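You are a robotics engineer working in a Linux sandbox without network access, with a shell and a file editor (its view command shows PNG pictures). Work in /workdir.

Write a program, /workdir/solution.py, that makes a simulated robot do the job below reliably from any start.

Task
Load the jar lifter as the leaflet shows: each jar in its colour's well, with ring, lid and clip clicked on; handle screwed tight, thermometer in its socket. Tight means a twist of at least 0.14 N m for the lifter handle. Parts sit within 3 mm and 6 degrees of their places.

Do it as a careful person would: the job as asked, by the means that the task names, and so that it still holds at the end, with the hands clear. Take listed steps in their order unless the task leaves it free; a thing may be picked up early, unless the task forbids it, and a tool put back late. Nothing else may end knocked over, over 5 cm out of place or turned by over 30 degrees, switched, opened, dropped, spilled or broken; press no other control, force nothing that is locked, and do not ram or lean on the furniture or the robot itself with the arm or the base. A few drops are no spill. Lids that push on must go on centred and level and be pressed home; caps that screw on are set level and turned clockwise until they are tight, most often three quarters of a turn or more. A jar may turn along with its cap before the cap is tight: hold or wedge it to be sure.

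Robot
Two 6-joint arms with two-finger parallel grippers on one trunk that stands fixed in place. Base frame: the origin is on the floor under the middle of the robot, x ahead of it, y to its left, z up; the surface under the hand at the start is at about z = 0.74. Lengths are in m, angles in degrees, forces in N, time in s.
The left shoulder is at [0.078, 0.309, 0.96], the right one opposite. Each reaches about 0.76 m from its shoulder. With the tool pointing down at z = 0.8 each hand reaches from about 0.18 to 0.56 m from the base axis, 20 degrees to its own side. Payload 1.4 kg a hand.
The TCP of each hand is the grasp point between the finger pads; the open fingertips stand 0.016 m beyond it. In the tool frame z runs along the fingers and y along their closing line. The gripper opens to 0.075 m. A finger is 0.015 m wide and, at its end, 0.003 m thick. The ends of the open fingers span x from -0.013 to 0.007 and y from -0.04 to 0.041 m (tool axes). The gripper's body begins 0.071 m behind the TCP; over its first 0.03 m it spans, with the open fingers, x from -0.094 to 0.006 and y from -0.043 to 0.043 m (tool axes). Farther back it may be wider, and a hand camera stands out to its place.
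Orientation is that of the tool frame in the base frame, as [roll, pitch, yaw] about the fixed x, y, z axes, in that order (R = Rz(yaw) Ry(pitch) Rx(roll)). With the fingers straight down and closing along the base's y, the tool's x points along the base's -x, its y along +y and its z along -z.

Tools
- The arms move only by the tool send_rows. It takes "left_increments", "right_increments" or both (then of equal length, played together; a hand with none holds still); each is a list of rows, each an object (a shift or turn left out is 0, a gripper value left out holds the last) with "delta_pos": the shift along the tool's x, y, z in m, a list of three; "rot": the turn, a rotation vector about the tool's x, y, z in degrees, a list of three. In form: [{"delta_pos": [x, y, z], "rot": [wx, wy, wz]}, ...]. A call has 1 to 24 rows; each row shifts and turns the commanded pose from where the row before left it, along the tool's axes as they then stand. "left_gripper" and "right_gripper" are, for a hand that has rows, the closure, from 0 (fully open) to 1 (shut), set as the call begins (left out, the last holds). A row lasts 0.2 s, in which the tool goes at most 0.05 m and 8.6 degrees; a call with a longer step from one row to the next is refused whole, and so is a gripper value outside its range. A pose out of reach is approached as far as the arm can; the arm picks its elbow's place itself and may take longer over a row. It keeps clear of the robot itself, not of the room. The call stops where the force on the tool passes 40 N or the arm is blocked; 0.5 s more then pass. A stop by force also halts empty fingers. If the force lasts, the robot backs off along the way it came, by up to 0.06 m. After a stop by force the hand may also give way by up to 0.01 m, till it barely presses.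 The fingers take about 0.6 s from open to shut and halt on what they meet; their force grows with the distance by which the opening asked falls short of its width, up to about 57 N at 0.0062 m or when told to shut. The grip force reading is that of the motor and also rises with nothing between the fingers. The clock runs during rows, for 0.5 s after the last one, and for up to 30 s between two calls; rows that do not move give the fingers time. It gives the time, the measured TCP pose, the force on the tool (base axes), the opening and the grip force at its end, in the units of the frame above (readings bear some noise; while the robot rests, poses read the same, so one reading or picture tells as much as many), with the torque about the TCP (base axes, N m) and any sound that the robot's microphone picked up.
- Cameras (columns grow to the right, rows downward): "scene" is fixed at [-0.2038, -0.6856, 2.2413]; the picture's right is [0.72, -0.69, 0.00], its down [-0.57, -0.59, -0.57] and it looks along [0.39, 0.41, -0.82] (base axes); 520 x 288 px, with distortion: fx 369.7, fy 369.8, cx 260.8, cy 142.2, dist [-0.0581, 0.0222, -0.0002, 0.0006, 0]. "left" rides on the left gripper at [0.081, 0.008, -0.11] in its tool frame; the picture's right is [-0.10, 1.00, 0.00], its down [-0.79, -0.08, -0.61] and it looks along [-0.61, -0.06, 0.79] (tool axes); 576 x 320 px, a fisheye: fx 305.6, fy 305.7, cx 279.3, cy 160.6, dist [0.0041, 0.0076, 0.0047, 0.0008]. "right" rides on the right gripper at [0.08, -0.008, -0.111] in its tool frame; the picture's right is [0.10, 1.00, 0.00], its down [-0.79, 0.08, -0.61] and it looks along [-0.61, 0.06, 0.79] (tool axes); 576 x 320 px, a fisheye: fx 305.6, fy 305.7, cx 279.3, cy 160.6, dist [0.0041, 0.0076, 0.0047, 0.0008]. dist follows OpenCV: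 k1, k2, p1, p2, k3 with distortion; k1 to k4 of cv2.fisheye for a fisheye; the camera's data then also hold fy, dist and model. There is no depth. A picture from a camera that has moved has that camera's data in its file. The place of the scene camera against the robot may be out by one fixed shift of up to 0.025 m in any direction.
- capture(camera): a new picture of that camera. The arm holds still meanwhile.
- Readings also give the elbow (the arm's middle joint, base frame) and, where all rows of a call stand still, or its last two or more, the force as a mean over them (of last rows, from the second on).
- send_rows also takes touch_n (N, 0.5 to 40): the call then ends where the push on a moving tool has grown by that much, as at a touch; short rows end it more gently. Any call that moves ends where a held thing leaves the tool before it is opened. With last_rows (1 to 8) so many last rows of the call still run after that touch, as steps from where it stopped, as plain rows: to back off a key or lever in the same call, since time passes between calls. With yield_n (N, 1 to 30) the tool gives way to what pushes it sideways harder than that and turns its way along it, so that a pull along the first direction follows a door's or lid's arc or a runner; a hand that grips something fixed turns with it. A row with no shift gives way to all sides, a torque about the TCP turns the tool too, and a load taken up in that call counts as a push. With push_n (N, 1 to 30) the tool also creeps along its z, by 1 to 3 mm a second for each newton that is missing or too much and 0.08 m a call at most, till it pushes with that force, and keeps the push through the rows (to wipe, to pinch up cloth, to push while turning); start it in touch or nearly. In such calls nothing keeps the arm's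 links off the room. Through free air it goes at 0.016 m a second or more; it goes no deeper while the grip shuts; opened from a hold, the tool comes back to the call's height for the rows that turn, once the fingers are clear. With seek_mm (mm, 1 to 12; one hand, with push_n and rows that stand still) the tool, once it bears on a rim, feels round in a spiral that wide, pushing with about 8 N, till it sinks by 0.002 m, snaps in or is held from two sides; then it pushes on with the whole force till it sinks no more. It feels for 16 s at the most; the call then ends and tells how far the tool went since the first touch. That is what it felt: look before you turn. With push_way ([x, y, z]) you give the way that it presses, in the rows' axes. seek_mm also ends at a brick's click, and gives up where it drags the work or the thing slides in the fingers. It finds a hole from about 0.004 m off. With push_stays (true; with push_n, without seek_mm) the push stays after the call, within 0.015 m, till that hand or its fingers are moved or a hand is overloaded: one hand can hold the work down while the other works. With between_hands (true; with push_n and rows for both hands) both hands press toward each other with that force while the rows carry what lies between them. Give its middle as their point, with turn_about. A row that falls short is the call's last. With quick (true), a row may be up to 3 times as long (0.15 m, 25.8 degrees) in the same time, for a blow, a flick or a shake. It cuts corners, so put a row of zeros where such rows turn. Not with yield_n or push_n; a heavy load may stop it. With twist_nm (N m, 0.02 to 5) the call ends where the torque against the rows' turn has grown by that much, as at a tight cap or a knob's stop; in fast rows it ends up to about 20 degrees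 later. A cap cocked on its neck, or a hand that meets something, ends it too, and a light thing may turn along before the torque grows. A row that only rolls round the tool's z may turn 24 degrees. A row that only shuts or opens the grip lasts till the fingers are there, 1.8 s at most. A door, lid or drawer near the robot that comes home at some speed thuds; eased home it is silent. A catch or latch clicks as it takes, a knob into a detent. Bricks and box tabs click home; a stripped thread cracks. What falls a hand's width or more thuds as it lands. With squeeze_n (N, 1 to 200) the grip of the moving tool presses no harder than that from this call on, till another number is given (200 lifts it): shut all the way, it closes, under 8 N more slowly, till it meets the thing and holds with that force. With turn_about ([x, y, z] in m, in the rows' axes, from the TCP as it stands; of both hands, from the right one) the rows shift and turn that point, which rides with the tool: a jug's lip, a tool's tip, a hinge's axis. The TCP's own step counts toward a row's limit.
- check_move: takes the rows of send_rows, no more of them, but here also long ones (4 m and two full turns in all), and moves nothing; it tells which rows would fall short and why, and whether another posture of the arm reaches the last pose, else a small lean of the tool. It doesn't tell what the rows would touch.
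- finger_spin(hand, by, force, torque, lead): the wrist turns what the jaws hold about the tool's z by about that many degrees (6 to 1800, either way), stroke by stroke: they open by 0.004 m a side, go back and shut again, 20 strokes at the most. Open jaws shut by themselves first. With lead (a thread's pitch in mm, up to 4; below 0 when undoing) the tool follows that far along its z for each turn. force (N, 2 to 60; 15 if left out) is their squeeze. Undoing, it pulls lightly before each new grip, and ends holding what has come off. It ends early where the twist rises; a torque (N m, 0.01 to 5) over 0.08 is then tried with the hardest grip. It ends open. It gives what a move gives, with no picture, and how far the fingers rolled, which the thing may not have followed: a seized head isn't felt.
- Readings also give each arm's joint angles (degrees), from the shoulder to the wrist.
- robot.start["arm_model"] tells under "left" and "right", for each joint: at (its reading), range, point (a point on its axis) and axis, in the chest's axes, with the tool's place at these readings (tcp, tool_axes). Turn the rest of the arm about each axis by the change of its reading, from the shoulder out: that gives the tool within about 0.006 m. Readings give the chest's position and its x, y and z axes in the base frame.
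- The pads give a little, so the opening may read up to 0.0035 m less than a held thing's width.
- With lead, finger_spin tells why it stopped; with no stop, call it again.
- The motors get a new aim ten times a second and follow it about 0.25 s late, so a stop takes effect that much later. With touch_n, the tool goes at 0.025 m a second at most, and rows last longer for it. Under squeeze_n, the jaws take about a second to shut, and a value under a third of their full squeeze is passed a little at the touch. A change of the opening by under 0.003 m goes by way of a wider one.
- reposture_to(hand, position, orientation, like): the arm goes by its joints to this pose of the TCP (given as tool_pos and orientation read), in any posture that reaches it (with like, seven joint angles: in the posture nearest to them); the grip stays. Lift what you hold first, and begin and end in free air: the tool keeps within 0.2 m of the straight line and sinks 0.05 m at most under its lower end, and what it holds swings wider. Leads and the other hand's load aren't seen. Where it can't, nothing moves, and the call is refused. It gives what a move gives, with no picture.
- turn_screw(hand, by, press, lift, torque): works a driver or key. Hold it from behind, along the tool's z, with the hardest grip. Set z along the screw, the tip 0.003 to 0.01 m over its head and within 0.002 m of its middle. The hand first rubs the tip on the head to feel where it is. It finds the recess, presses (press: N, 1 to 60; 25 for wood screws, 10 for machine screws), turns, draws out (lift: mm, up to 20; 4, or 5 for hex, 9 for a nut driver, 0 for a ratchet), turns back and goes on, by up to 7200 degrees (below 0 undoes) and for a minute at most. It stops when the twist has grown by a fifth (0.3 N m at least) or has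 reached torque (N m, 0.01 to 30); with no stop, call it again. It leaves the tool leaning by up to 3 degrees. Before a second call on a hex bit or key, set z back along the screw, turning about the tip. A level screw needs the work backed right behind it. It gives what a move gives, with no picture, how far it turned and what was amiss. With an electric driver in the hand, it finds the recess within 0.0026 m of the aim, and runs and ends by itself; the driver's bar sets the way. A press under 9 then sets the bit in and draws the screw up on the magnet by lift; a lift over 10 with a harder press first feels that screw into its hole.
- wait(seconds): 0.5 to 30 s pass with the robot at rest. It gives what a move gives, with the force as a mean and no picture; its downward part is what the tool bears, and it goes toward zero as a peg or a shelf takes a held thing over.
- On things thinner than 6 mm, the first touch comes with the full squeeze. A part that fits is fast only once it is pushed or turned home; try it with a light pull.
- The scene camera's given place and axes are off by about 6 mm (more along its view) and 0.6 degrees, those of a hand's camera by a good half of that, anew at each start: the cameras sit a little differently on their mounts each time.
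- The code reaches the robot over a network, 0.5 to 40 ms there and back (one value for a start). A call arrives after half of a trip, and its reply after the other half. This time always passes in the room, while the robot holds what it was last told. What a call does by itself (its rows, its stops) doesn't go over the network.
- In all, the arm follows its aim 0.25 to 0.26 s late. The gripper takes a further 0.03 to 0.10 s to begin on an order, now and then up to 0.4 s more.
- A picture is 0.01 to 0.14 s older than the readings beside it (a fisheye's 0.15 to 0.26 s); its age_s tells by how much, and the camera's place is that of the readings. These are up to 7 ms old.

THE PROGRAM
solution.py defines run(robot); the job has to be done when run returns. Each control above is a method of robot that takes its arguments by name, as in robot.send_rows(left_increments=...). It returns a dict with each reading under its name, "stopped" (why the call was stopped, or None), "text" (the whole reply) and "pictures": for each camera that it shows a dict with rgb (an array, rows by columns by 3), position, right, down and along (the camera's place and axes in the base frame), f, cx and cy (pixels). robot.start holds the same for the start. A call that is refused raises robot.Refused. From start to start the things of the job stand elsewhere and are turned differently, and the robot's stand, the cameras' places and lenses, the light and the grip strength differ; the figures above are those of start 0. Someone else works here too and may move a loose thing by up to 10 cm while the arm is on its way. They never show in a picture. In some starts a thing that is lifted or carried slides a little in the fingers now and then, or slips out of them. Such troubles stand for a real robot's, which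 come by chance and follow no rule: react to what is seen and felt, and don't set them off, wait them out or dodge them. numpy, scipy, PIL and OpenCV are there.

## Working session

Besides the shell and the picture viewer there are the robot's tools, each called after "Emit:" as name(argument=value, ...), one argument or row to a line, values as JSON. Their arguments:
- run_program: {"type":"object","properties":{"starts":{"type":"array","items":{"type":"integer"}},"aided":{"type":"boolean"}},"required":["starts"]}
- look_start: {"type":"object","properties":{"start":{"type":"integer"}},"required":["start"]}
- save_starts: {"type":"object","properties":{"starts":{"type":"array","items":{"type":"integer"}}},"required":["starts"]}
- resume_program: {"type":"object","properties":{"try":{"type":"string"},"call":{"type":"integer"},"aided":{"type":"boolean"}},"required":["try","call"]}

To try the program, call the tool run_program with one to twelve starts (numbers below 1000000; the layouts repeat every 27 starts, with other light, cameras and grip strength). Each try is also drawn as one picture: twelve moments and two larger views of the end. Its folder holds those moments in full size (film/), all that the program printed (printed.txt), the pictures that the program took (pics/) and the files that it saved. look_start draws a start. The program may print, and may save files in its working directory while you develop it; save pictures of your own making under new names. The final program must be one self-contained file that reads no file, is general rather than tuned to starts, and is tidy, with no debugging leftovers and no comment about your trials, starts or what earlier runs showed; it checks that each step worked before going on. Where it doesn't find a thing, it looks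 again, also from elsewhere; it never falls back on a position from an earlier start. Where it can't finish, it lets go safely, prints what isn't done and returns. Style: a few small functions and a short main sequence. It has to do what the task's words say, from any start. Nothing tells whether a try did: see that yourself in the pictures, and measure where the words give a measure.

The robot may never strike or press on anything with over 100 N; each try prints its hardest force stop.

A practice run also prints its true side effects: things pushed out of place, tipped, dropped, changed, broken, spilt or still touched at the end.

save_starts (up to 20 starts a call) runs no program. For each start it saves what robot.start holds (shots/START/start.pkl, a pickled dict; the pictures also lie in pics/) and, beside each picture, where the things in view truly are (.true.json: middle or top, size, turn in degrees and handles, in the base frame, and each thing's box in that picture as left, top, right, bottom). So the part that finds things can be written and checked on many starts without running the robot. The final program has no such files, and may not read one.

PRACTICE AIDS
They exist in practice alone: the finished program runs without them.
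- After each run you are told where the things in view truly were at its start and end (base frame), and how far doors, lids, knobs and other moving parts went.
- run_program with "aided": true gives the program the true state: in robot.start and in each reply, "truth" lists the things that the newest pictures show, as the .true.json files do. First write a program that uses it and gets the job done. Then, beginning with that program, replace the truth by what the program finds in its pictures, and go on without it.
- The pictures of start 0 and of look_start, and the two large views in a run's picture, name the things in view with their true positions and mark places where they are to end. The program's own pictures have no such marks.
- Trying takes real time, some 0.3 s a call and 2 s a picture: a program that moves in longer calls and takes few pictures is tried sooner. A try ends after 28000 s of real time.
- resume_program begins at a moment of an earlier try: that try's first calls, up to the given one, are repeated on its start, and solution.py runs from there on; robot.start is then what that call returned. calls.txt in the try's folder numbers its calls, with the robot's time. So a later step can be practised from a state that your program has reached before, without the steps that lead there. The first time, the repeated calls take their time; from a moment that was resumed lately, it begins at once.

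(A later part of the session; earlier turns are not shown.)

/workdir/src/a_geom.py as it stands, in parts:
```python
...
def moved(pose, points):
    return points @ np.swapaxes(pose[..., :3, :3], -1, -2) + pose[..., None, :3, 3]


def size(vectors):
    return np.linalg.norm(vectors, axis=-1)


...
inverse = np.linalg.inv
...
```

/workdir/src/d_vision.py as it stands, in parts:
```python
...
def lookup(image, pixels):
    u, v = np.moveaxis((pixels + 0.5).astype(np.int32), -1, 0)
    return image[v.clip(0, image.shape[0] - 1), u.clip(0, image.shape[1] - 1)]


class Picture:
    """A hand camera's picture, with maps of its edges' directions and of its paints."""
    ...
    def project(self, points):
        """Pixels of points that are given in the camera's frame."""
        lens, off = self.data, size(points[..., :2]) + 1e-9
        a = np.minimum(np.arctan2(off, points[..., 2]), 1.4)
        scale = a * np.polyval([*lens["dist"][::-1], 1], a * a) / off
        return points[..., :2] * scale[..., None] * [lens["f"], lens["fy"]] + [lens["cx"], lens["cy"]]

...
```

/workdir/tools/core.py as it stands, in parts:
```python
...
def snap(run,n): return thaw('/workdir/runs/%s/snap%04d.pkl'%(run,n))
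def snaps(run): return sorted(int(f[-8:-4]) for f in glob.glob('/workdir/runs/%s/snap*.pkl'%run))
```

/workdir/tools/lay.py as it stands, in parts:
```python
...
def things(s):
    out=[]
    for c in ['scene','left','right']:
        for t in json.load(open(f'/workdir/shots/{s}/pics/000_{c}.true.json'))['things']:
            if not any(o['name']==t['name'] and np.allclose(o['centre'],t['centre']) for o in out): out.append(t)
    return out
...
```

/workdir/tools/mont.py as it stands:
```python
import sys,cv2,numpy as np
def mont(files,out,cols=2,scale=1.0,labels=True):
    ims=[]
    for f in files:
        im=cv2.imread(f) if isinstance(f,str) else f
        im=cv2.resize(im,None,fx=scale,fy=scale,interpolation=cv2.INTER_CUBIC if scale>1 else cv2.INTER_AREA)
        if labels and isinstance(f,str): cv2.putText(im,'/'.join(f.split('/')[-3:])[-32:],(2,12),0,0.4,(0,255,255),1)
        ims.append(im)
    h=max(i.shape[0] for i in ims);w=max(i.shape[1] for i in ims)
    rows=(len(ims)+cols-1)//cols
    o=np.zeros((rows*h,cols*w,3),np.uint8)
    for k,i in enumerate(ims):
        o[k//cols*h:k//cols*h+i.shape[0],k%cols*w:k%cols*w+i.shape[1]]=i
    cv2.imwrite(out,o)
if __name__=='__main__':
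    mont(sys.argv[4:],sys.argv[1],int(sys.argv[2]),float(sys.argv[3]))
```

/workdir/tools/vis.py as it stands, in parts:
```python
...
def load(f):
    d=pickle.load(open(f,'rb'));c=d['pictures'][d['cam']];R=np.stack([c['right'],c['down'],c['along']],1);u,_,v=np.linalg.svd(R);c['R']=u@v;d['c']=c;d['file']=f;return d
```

```bash
cd /workdir && for s in 27 39 40 41 42 44 45 48; do echo == $s; grep -v -e cpu -e '^.... lid \[.*[0-9]$' runs/016_start$s/log.txt | sed 's/est-true//;s/tilt.*//' | cut -c1-150 | head -12; done
```

```text
== 27
[47] lid [741.0 -249.0 -0.5] 682.91 inf
[47] press poses 0 71 [15.0 50.0 -25.0] 0.01
[47] drag 2.14 1.50 [-48.4 -35.5 0.0] [15.0 50.0 75.0]
[50] [T] lid  [-0.0 0.1 -0.0] true [741 -249 7] 
[52] [T] lid  [-0.1 0.2 0.0] true [741 -249 7] 
[56] pressed [1.4 1.5 -3.3 -0.1 -0.5 0.1] [0.53, -0.48, 6.7]
[58] dragging [-13.7 -16.6 -3.2 -0.1 -0.4 -0.6] [3.51, 0.6, 6.41] lid  [-0.1 0.2 -1.0] true [741 -249 8] 
[60] dragging [-33.9 -26.6 -16.1 -1.1 0.6 -0.6] [5.69, 1.43, 3.13] lid  [-0.1 0.2 0.0] true [741 -249 7] 
[62] dragging [-49.9 -36.0 -16.3 -1.0 0.7 -0.1] [5.3, 1.0, 2.94] lid  [-0.1 0.2 0.0] true [741 -249 7] 
[65] lid  [-0.1 0.2 0.0] true [741 -249 7] 
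== 39
== 40
[48] lid [747.0 -317.0 -0.5] 687.21 inf
[48] press poses 0 88 [0.0 50.0 75.0] 0.01
[48] drag 1.98 1.32 [-60.0 1.5 0.0] [15.0 50.0 75.0]
[51] [T] lid  [-0.6 -0.8 0.0] true [747 -317 7] 
[53] [T] lid  [-0.3 -1.0 0.0] true [747 -317 7] 
[56] pressed [-0.1 -0.8 -4.1 -0.3 0.6 0.1] [-0.98, 0.53, 5.21]
[58] dragging [-24.6 3.2 -3.7 0.8 1.3 1.0] [2.34, -0.38, 7.37] lid  [1.7 -2.0 -6.0] true [745 -316 13] 
[60] dragging [-48.0 -0.7 -16.8 0.2 2.1 0.7] [5.3, -0.09, 3.29] lid  [41.7 -2.0 -15.0] true [705 -316 22] 
[62] dragging [-65.4 0.4 -16.5 -0.8 1.7 0.3] [6.1, 0.11, 3.43] lid  [47.7 -2.0 -10.0] true [699 -316 17] 
[65] lid  [41.7 -4.0 -13.0] true [705 -314 20] 
== 41
== 42
== 44
[46] lid [804.0 -314.0 -0.5] 744.13 inf
[46] press poses 0 29 [-15.0 62.0 75.0] 0.02
[46] drag 4.96 1.99 [-82.0 -87.7 0.0] [0.0 58.0 75.0]
[49] [T] lid  [-0.1 -0.6 0.0] true [804 -314 7] 
[51] [T] lid  [0.6 -0.8 -0.0] true [804 -314 7] 
[56] pressed [1.0 -3.3 -3.6 -0.0 -0.7 -0.3] [1.77, 0.52, 4.74]
[57]  !! stopped in row 6 (right hand): the force on the tool passed its limit at 40 N (the readings are from after the stop); the commanded pose is n
[58] dragging [-17.3 -34.2 -13.1 0.1 0.6 -2.2] None lid  [1.6 0.2 -0.0] true [803 -315 7] 
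[59]  !! None ['stops so far: 1, the hardest at 40 N']
[60] dragging [-59.5 -59.7 -17.6 -0.2 2.4 -0.7] [6.26, 2.47, 4.57] lid  [1.6 0.2 -0.0] true [803 -315 7] 
[61]  !! None ['stops so far: 1, the hardest at 40 N']
[62] dragging [-85.8 -85.0 -18.2 0.1 2.5 0.2] [5.35, 2.42, 4.25] lid  [1.6 0.2 -0.0] true [803 -315 7] 
== 45
== 48
[48] lid [777.0 -258.0 -0.5] 718.23 inf
[48] press poses 0 27 [15.0 58.0 -75.0] 0.03
[48] drag 2.58 1.32 [-119.8 -7.0 0.0] [-15.0 58.0 75.0]
[52] [T] lid  [1.5 -0.9 -0.0] true [777 -258 7] 
[54] [T] lid  [2.8 -1.6 -0.0] true [777 -258 7] 
[58]  !! stopped in row 4 (right hand): the arm was blocked (hand on something outside); the commanded pose is now the measured one ['stops so far: 1'
[58] pressed [1.1 -0.4 -0.2 0.2 -1.3 0.1] [-1.01, 0.21, 5.57]
[59]  !! stopped in row 9 (right hand): the arm was blocked (hand on something outside); the commanded pose is now the measured one ['stops so far: 2'
[60] dragging [-45.4 -3.4 -0.3 0.2 -0.0 0.0] [3.54, 0.88, 8.07] lid  [2.8 -1.6 -0.0] true [777 -258 7] 
[61]  !! stopped in row 9 (right hand): the arm was blocked (hand on something outside); the commanded pose is now the measured one ['stops so far: 3'
[62] dragging [-87.5 -4.1 -11.7 1.0 0.7 0.5] [5.45, 0.53, 3.58] lid  [2.8 -1.6 -0.0] true [777 -258 7] 
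[63]  !! stopped in row 9 (right hand): the arm was blocked (hand on something outside); the commanded pose is now the measured one ['stops so far: 4'
```

```bash
cd /workdir
cat > tools/u1.py <<'E'
from core import *
def surveyed(run):
    N=snaps(run);w,_,_,_=snap(run,max(n for n in N if n<=46));P=[];T=[]
    for n in N:
        d=pickle.load(gzip.open('/workdir/runs/%s/snap%04d.pkl'%(run,n)));i=int(d['cam']=='right');a=w.arms[i]
        if n<=46 and d['arms'][i]['opening']<5:
            vars(a).update(d['arms'][i]);w.state[a.play]=0;P.append(Picture(d['pic'],a));T+=d['truth']
    return w,P,T
if __name__=='__main__':
  ims=[]
  for run in sys.argv[1:]:
    w,P,T=surveyed(run);x,y=np.mgrid[860:160:-1.4,650:-650:-1.4];G=np.stack([x,y,0*x+14],-1);S=0;W=1e-9
    for p in P:
        c=moved(inverse(p.camera),G);u=p.project(c).astype('f4');k=lookup(p.free,u)*(300/size(c))**6;S=S+cv2.remap(p.rgb,u[...,0],u[...,1],1)*k[...,None];W=W+k
    ims.append((S/W[...,None])[...,::-1].astype('u1'))
  mont(ims,'view/a.png',2)
E
python3 tools/u1.py 016_start27 016_start39 016_start44 016_start43 016_start53 014_start2
```

```text
(no output)
```

View /workdir/view/a.png

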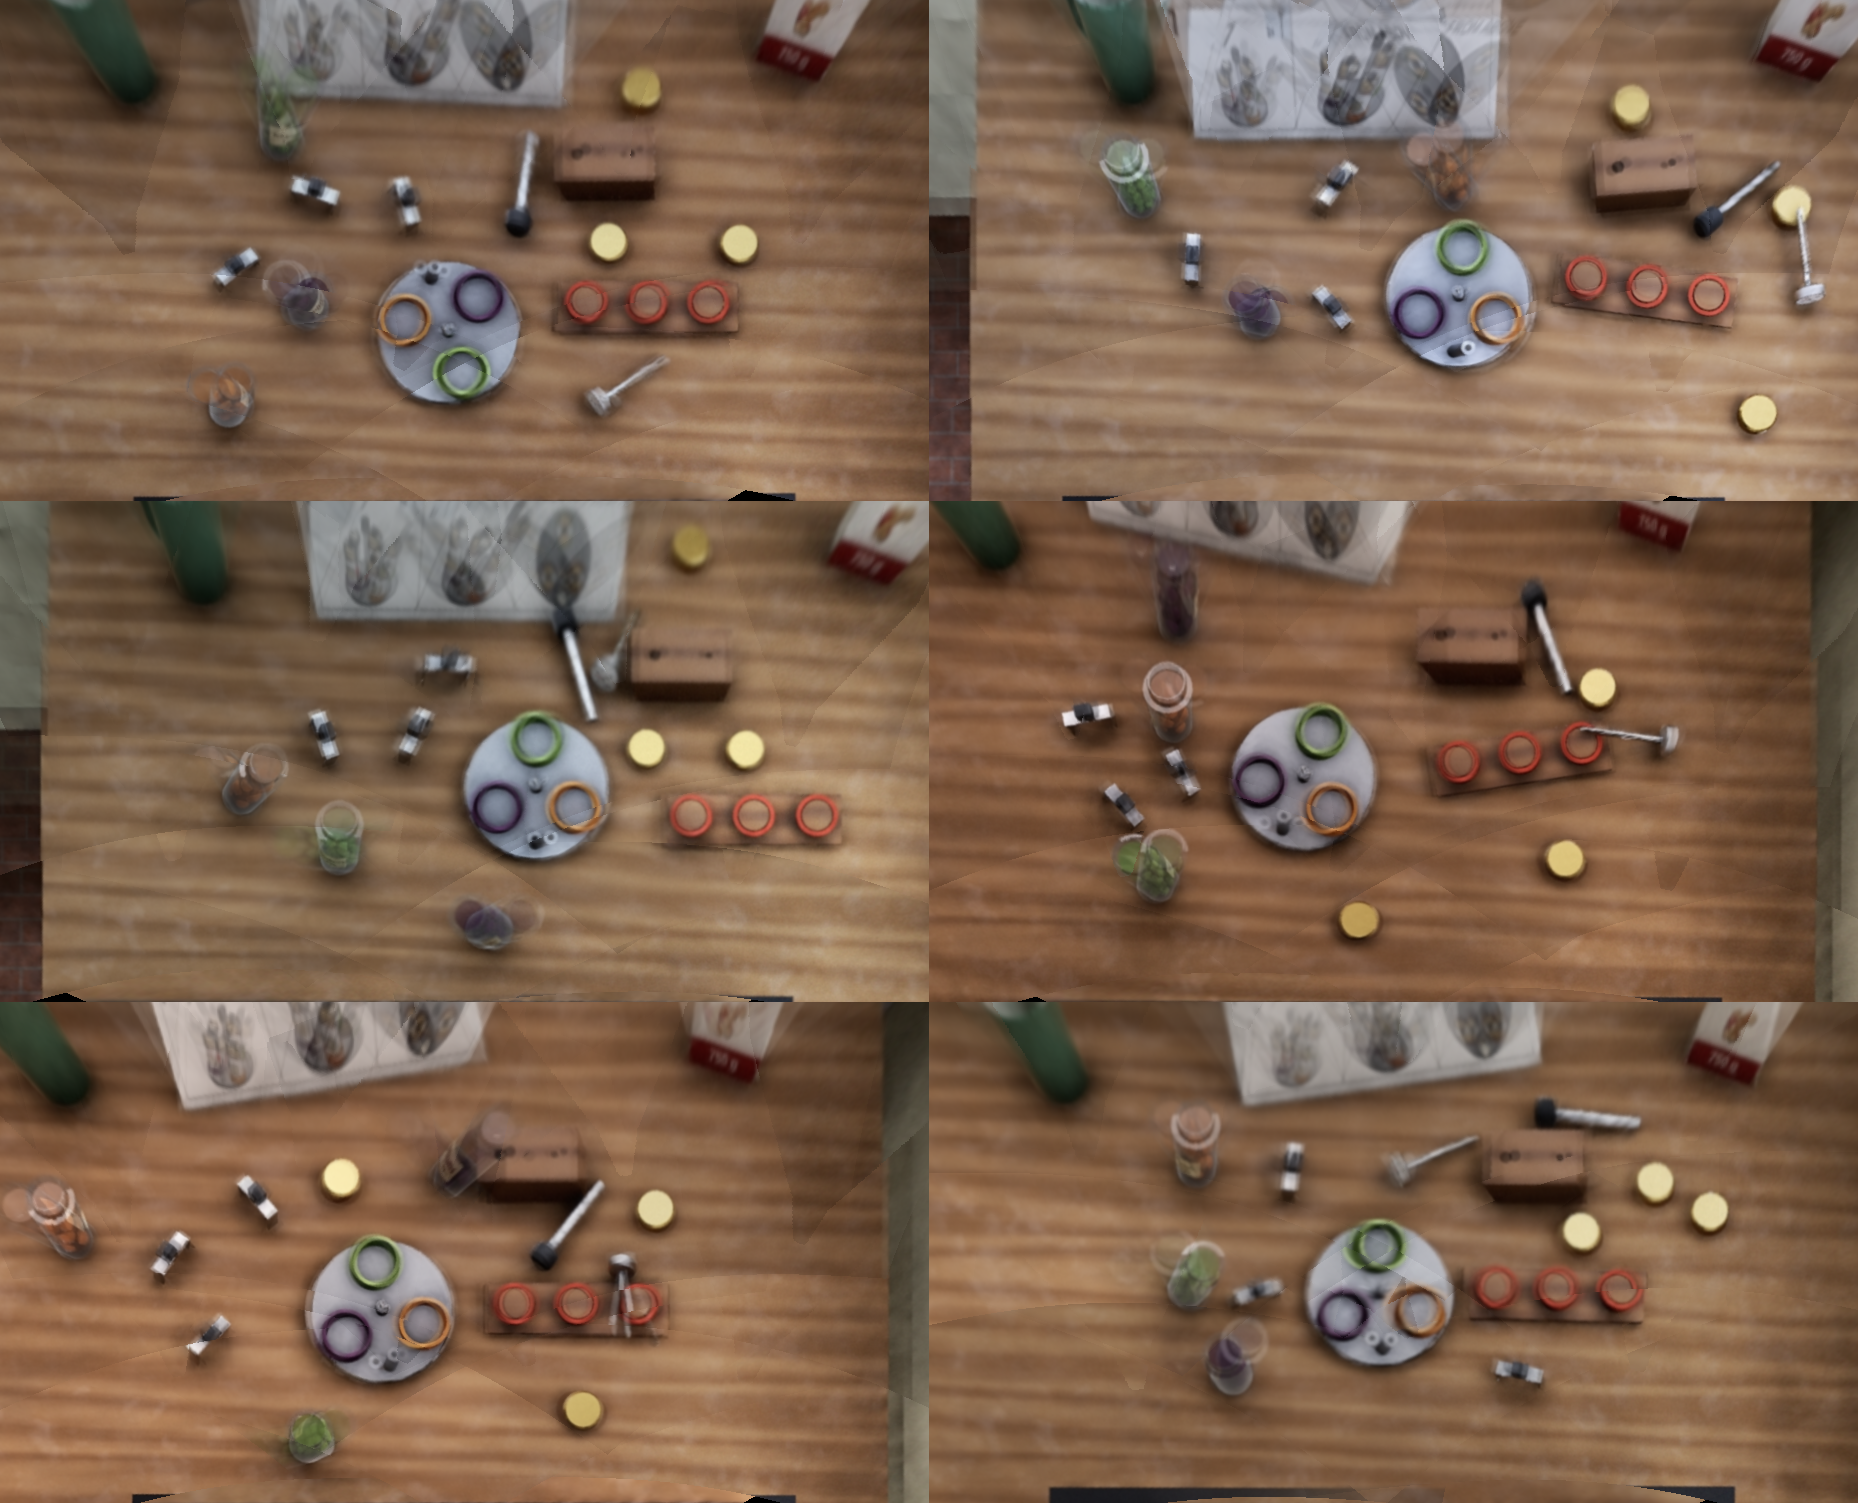

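```bash
cd /workdir && ls && wc -l src/* exp/* tools/*
```

```text
exp
mk
pics
runs
shots
solution.py
src
start0
tools
view
   127 src/a_geom.py
   128 src/b_shapes.py
    19 src/c_models.py
    70 src/d_vision.py
   211 src/e_world.py
   163 src/f_arms.py
    70 exp/base.py
    41 exp/common.py
    46 exp/dev.py
    16 exp/e1.py
    23 exp/e2.py
    16 exp/e3.py
    31 exp/e4.py
    12 exp/e5.py
    24 exp/e6.py
    38 exp/e7.py
    20 exp/e8.py
    74 exp/p1.py
    69 exp/p2.py
    30 exp/p3.py
    29 tools/core.py
     8 tools/crops.py
    29 tools/dims.py
     8 tools/dims2.py
    11 tools/feas.py
    16 tools/fing.py
    25 tools/fing2.py
    13 tools/fing3.py
    22 tools/fing4.py
    14 tools/kin.py
    24 tools/kin2.py
    16 tools/lay.py
    75 tools/lif.py
    31 tools/mock.py
    16 tools/mont.py
    11 tools/pics.py
    13 tools/pl.py
    26 tools/plotlay.py
    14 tools/see.py
    31 tools/t1.py
    15 tools/t10.py
    20 tools/t11.py
    19 tools/t12.py
    16 tools/t13.py
    23 tools/t14.py
    12 tools/t2.py
    26 tools/t3.py
    12 tools/t4.py
     9 tools/t5.py
    18 tools/t6.py
    19 tools/t7.py
    22 tools/t8.py
    20 tools/t9.py
    16 tools/u1.py
    16 tools/vis.py
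  1923 total
```

```bash
cd /workdir && cat src/a_geom.py src/b_shapes.py src/c_models.py
```

```text
"""Load the jar lifter: handle, jars, rings, lids, clips, thermometer.

Lengths are in mm and angles in degrees; z is measured from the table top. A pose is a 4 x 4
matrix, and most functions take stacks of them. One Kalman filter holds the errors of both arms and
the poses of all things; each picture updates it by matching the things' edges.
"""
import functools
import itertools

import cv2
import numpy as np
from scipy.spatial import ConvexHull
from scipy.spatial.transform import Rotation

# ---------------------------------------------------------------------------------------- poses


def shift(x=0.0, y=0.0, z=0.0):
    offset = np.stack(np.broadcast_arrays(x, y, z), -1)
    pose = np.tile(np.eye(4), offset.shape[:-1] + (1, 1))
    pose[..., :3, 3] = offset
    return pose


def turn(axis, angle):
    i, j = {"x": (1, 2), "y": (2, 0), "z": (0, 1)}[axis]
    pose = shift(np.zeros(np.shape(angle)))
    pose[..., i, i] = pose[..., j, j] = np.cos(np.radians(angle))
    pose[..., j, i] = np.sin(np.radians(angle))
    pose[..., i, j] = -pose[..., j, i]
    return pose


def nudged(pose, step):
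    """The pose shifted by step[:3] and turned about its own origin by the vector step[3:]."""
    step = np.asarray(step, float)
    out = shift(*np.moveaxis(step[..., :3], -1, 0)) @ pose
    out[..., :3, :3] = Rotation.from_rotvec(step[..., 3:], degrees=True).as_matrix() @ pose[..., :3, :3]
    return out


def step_between(start, end):
    spin = Rotation.from_matrix(end[..., :3, :3] @ np.swapaxes(start[..., :3, :3], -1, -2))
    return np.concatenate([spot(end) - spot(start), spin.as_rotvec(degrees=True)], -1)


def spot(pose):
    return pose[..., :3, 3]


def moved(pose, points):
    return points @ np.swapaxes(pose[..., :3, :3], -1, -2) + pose[..., None, :3, 3]


def size(vectors):
    return np.linalg.norm(vectors, axis=-1)


def angle(y, x):
    return np.degrees(np.arctan2(y, x))


inverse = np.linalg.inv
DOWN = turn("y", 180)

# ----------------------------------------------------------------------------------- kinematics

TABLE = 740.0
SHOULDER = {"left": np.array([60.0, 300, 220]), "right": np.array([60.0, -300, 220])}
AXES = "zyyyxz"
LINKS = [shift(20), shift(z=264), shift(245, 0, 60), shift(z=-74), shift(), shift(-44, 0, -166.3) @ DOWN]
LOWEST = np.array([-140, -80, -71, -175, -85, -115])
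HIGHEST = np.array([140, 112, 75, -5, 85, 115])


def frames(side, joints):
    """The frames of the six joints and, last, of the tool."""
    out = [shift(*SHOULDER[side])]
    for axis, link, joint in zip(AXES, LINKS, np.moveaxis(joints, -1, 0)):
        out[-1] = out[-1] @ turn(axis, joint)
        out.append(out[-1] @ link)
    return out


def stance_for(side, tool):
    """The arm's heading, its wrist's reach and height, and the tool's spin, tilt and cant."""
    wrist = tool @ inverse(LINKS[5])
    x, y, z = np.moveaxis(spot(wrist) - SHOULDER[side], -1, 0)
    m = turn("z", -angle(y, x)) @ wrist
    pitch = np.arctan2(m[..., 0, 2], m[..., 2, 2])
    return np.stack([angle(y, x), np.hypot(x, y) - 20 + 74 * np.sin(pitch), z + 74 * np.cos(pitch),
                     angle(m[..., 1, 0], m[..., 0, 0]), angle(-m[..., 2, 0], size(m[..., :2, 0])),
                     angle(m[..., 2, 1], m[..., 2, 2])], -1)


def joints_at(stance):
    """Joint angles for a stance; out of reach, the elbow comes out past its limit."""
    heading, out, up, spin, tilt, cant = np.moveaxis(stance, -1, 0)
    upper, fore = 264, np.hypot(245, 60)
    bend = np.arccos(np.clip((out**2 + up**2 - upper**2 - fore**2) / (2 * upper * fore), -1, 1))
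    shoulder = angle(out, up) - angle(fore * np.sin(bend), upper + fore * np.cos(bend))
    elbow, m = np.degrees(bend) - angle(245, 60), turn("z", spin) @ turn("y", tilt) @ turn("x", cant)
    return np.stack([heading, shoulder, elbow, angle(m[..., 0, 2], m[..., 2, 2]) - shoulder - elbow,
                     angle(-m[..., 1, 2], size(m[..., 1, :2])), angle(m[..., 1, 0], m[..., 1, 1])], -1)


def joints_for(side, tool):
    return joints_at(stance_for(side, tool))


def slack(joints):
    """How far the joints are from the nearest limit."""
    return np.minimum(joints - LOWEST, HIGHEST - joints).min(-1)


def torques(chain, point, force):
    """Joint torques (N m) from a force (N) at a point."""
    return np.stack([np.sum(f[..., :3, "xyz".index(axis)] * np.cross(point - spot(f), force), -1)
                     for axis, f in zip(AXES, chain)], -1) / 1000


def weight_torques(chain):
    centres = spot(chain[2]), spot(chain[3]), spot(chain[6] @ shift(-41, 0, -120))
    return sum(torques(chain, centre, [0, 0, -weight]) * (np.arange(6) < bearers)
               for centre, weight, bearers in zip(centres, (12, 9, 9), (2, 3, 6)))


# --------------------------------------------------------------------------------------- shapes


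def circle(radius, spacing):
    a = np.linspace(0, 2 * np.pi, max(8, int(2 * np.pi * radius / spacing)), endpoint=False)
    return np.stack([np.cos(a), np.sin(a), 0 * a], 1)


def between(start, end, spacing):
    count = max(1, round(np.linalg.norm(np.subtract(end, start)) / spacing))
    return np.linspace(start, end, 2 * count + 1)[1::2]


def line(start, end):
    """Rows of point and direction along a straight edge."""
    return [[*point, *(end - start) / size(end - start)] for point in between(start, end, min(2, size(end - start) / 3))]


class Tube:
    """A cylinder along z, with or without a bore."""

    def __init__(self, paint, radius, low, high, bore=0, at=(0, 0)):
        self.paint, self.radius, self.low, self.high, self.bore = paint, radius, low, high, bore
        self.at = np.array([*at, 0.0])
        spacing = 4 + radius / 5
        hoops = [(r, z) for r in between(bore, radius, spacing) for z in (low, high)]
        hoops += [(radius, z) for z in between(low, high, spacing)]
        self.skin = np.vstack([self.at + circle(r, spacing) * r + [0, 0, z] for r, z in hoops])

    def edges(self, eye):
        """Rows of point and direction along the rims and along the outline seen from eye."""
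        out = []
        for r, z in itertools.product({self.radius, self.bore} - {0}, (self.low, self.high)):
            ring = circle(r, 2 + r / 20)
            out.append(np.hstack([self.at + ring * r + [0, 0, z], np.cross([0, 0, 1], ring)]))
        x, y, _ = eye - self.at
        for a in np.arctan2(y, x) + np.array([-1, 1]) * np.arccos(min(1, self.radius / np.hypot(x, y))):
            foot = self.at[:2] + self.radius * np.array([np.cos(a), np.sin(a)])
            out += [[*foot, z, 0, 0, 1] for z in between(self.low, self.high, 3)]
        return np.vstack(out)

    def passed(self, points, eye):
        """How much of the solid lies between each point and the eye."""
        p, d = points - self.at, eye - points + 1e-9
        enter, leave = np.sort([(self.low - p[:, 2]) / d[:, 2], (self.high - p[:, 2]) / d[:, 2]], 0)
        a, b, c = (np.sum(u[:, :2] * v[:, :2], 1) for u, v in ((d, d), (p, d), (p, p)))
        root = np.sqrt(np.maximum(b * b - a * (c - np.square([[self.radius], [self.bore]])), 0))
        span = np.minimum(leave, (root - b) / a).clip(0, 1) - np.maximum(enter, (-root - b) / a).clip(0, 1)
        return np.subtract(*span.clip(0)) * size(d)

    def gap(self, points):
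        out = size(points[..., :2] - self.at[:2]) - self.radius
        over = np.maximum(points[..., 2] - self.high, self.low - points[..., 2])
        return np.where((out > 0) & (over > 0), np.hypot(out, over), np.maximum(out, over))


class Hull:
    """The convex solid around some corners."""

    def __init__(self, paint, corners):
        hull = ConvexHull(corners)
        self.paint, self.planes = paint, np.unique(hull.equations.round(6), axis=0)
        pairs = [(i, j) for i, near in enumerate(hull.neighbors) for j in near
                 if i < j and hull.equations[i, :3] @ hull.equations[j, :3] < 0.95]
        ends = [hull.points[np.intersect1d(*hull.simplices[[i, j]])] for i, j in pairs]
        self.lines = np.vstack([line(a, b) for a, b in ends if size(b - a) > 1])
        inner = [between(middle, (middle + 4 * corner) / 5, 9) for face in hull.points[hull.simplices]
                 for middle in [face.mean(0)] for corner in face]
        self.skin = np.vstack(inner)

    def edges(self, eye):
        return self.lines

    def passed(self, points, eye):
        rate = (eye - points) @ self.planes[:, :3].T + 1e-9
        meet = -(points @ self.planes[:, :3].T + self.planes[:, 3]) / rate
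        span = np.where(rate > 0, meet, 1).min(1).clip(0, 1) - np.where(rate < 0, meet, 0).max(1).clip(0, 1)
        return span.clip(0) * size(eye - points)

    def gap(self, points):
        return (points @ self.planes[:, :3].T + self.planes[:, 3]).max(-1)


class Wire:
    """A line to be matched in pictures, with no body."""
    paint = "glass"

    def __init__(self, corners):
        self.skin, self.lines = corners, np.vstack([line(*pair) for pair in zip(corners, corners[1:])])

    def edges(self, eye):
        return self.lines


def box(paint, *spans):
    return Hull(paint, list(itertools.product(*spans)))


def finger(side, opening):
    """Four sections through a finger, from the tip back; the last corner is the front outer one."""
    sections = [(-9, 0, 1.7, 16.1), (-36.6, 1, 6.6, -11.6), (-71.5, 3, 23.8, -52.8), (-92, 3, 23.8, -62)]
    return np.array([[(x, side * (y + 0.523 * opening), z) for x in (back, 4.9) for y in (inner, outer)]
                     for back, inner, outer, z in sections])


@functools.cache
def gripper(opening):
    """The gripper in the tool frame: two pieces for each finger, rack, rail, motor, camera and bracket."""
    fingers = [Hull("black", np.vstack(finger(side, opening)[piece])) for piece in ([0, 1], [1, 2, 3]) for side in (-1, 1)]
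    return fingers + [box("black", (-94, 6), (-24 - opening / 2, 35 - opening / 2), (-76, -62)),
                      box("black", (-84, -2), (-53, 53), (-86, -69)),
                      Tube("black", 30, -200, -86, at=(-44, 0)), Tube("black", 18, -131, -97, at=(84, 0)),
                      box("black", (-20, 84), (-15, 15), (-135, -115))]


def thinned(points, spacing):
    return points[np.unique((points / spacing).round(), axis=0, return_index=True)[1]]


@functools.cache
def probes(opening):
    """Points all over the gripper, closest together at the fingertips."""
    solids = gripper(opening)
    points = np.vstack([s.edges(np.ones(3))[:, :3] for s in solids] + [s.skin for s in solids])
    tips = [finger(side, opening)[0] for side in (-1, 1)]
    return np.vstack([*tips, thinned(points[points[:, 2] > -15], 7), thinned(points[points[:, 2] <= -15], 18)])


WELLS = {"green": (0, 62), "orange": (53.7, -31), "purple": (-53.7, -31)}
FRUITS = {"gooseberry": "green", "apricot": "orange", "plum": "purple"}
SOCKET = (0, -78)
SHAPES = {
    "lifter": [Tube("steel", 98.3, 4, 12), Tube("steel", 9, 12, 42, 3.9, SOCKET), Tube("steel", 8.5, 12, 25.2),
               Tube("steel", 2.7, 25.2, 35.2), *(Tube(paint, 34.1, 12, 27.7, 29, at) for paint, at in WELLS.items())],
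    "ring": [Tube("red", 28, 0, 4, 22.5)],
    "lid": [Tube("gold", 24, 0, 15), Tube("gold", 26.3, 0, 12.2)],
    "clip": [box("black", (-10.2, 10.2), (-7.5, 7.5), (26.4, 37.7)), box("steel", (-31.6, 31.6), (-9, 9), (26, 26.4)),
             box("steel", (31.2, 31.6), (-9, 9), (0, 26)), box("steel", (-31.6, -31.2), (-9, 9), (0, 26))],
    "handle": [Tube("black", 15.8, 124, 145), Tube("steel", 6.8, 0, 124, 3.3)],
    "thermometer": [Tube("steel", 18.9, 113.5, 126), Tube("steel", 3, 1, 113.5)],
    "shelf": [box("black", (-120, 140), (-460, 460), (90, 165))],
    "block": [box("brown", (-65, 65), (-35, 35), (0, 38))],
    "board": [box("brown", (-125, 125), (-36, 36), (0, 8)), *(Tube("brown", 20.5, 8, 24, 0, (x, 0)) for x in (-86, 0, 86))],
    **{fruit: [Tube("glass", 28, 0, 70.6), Tube("glass", 21.5, 70.6, 81), Tube(fruit, 18.6, 73, 82.5)] for fruit in FRUITS},
}
```

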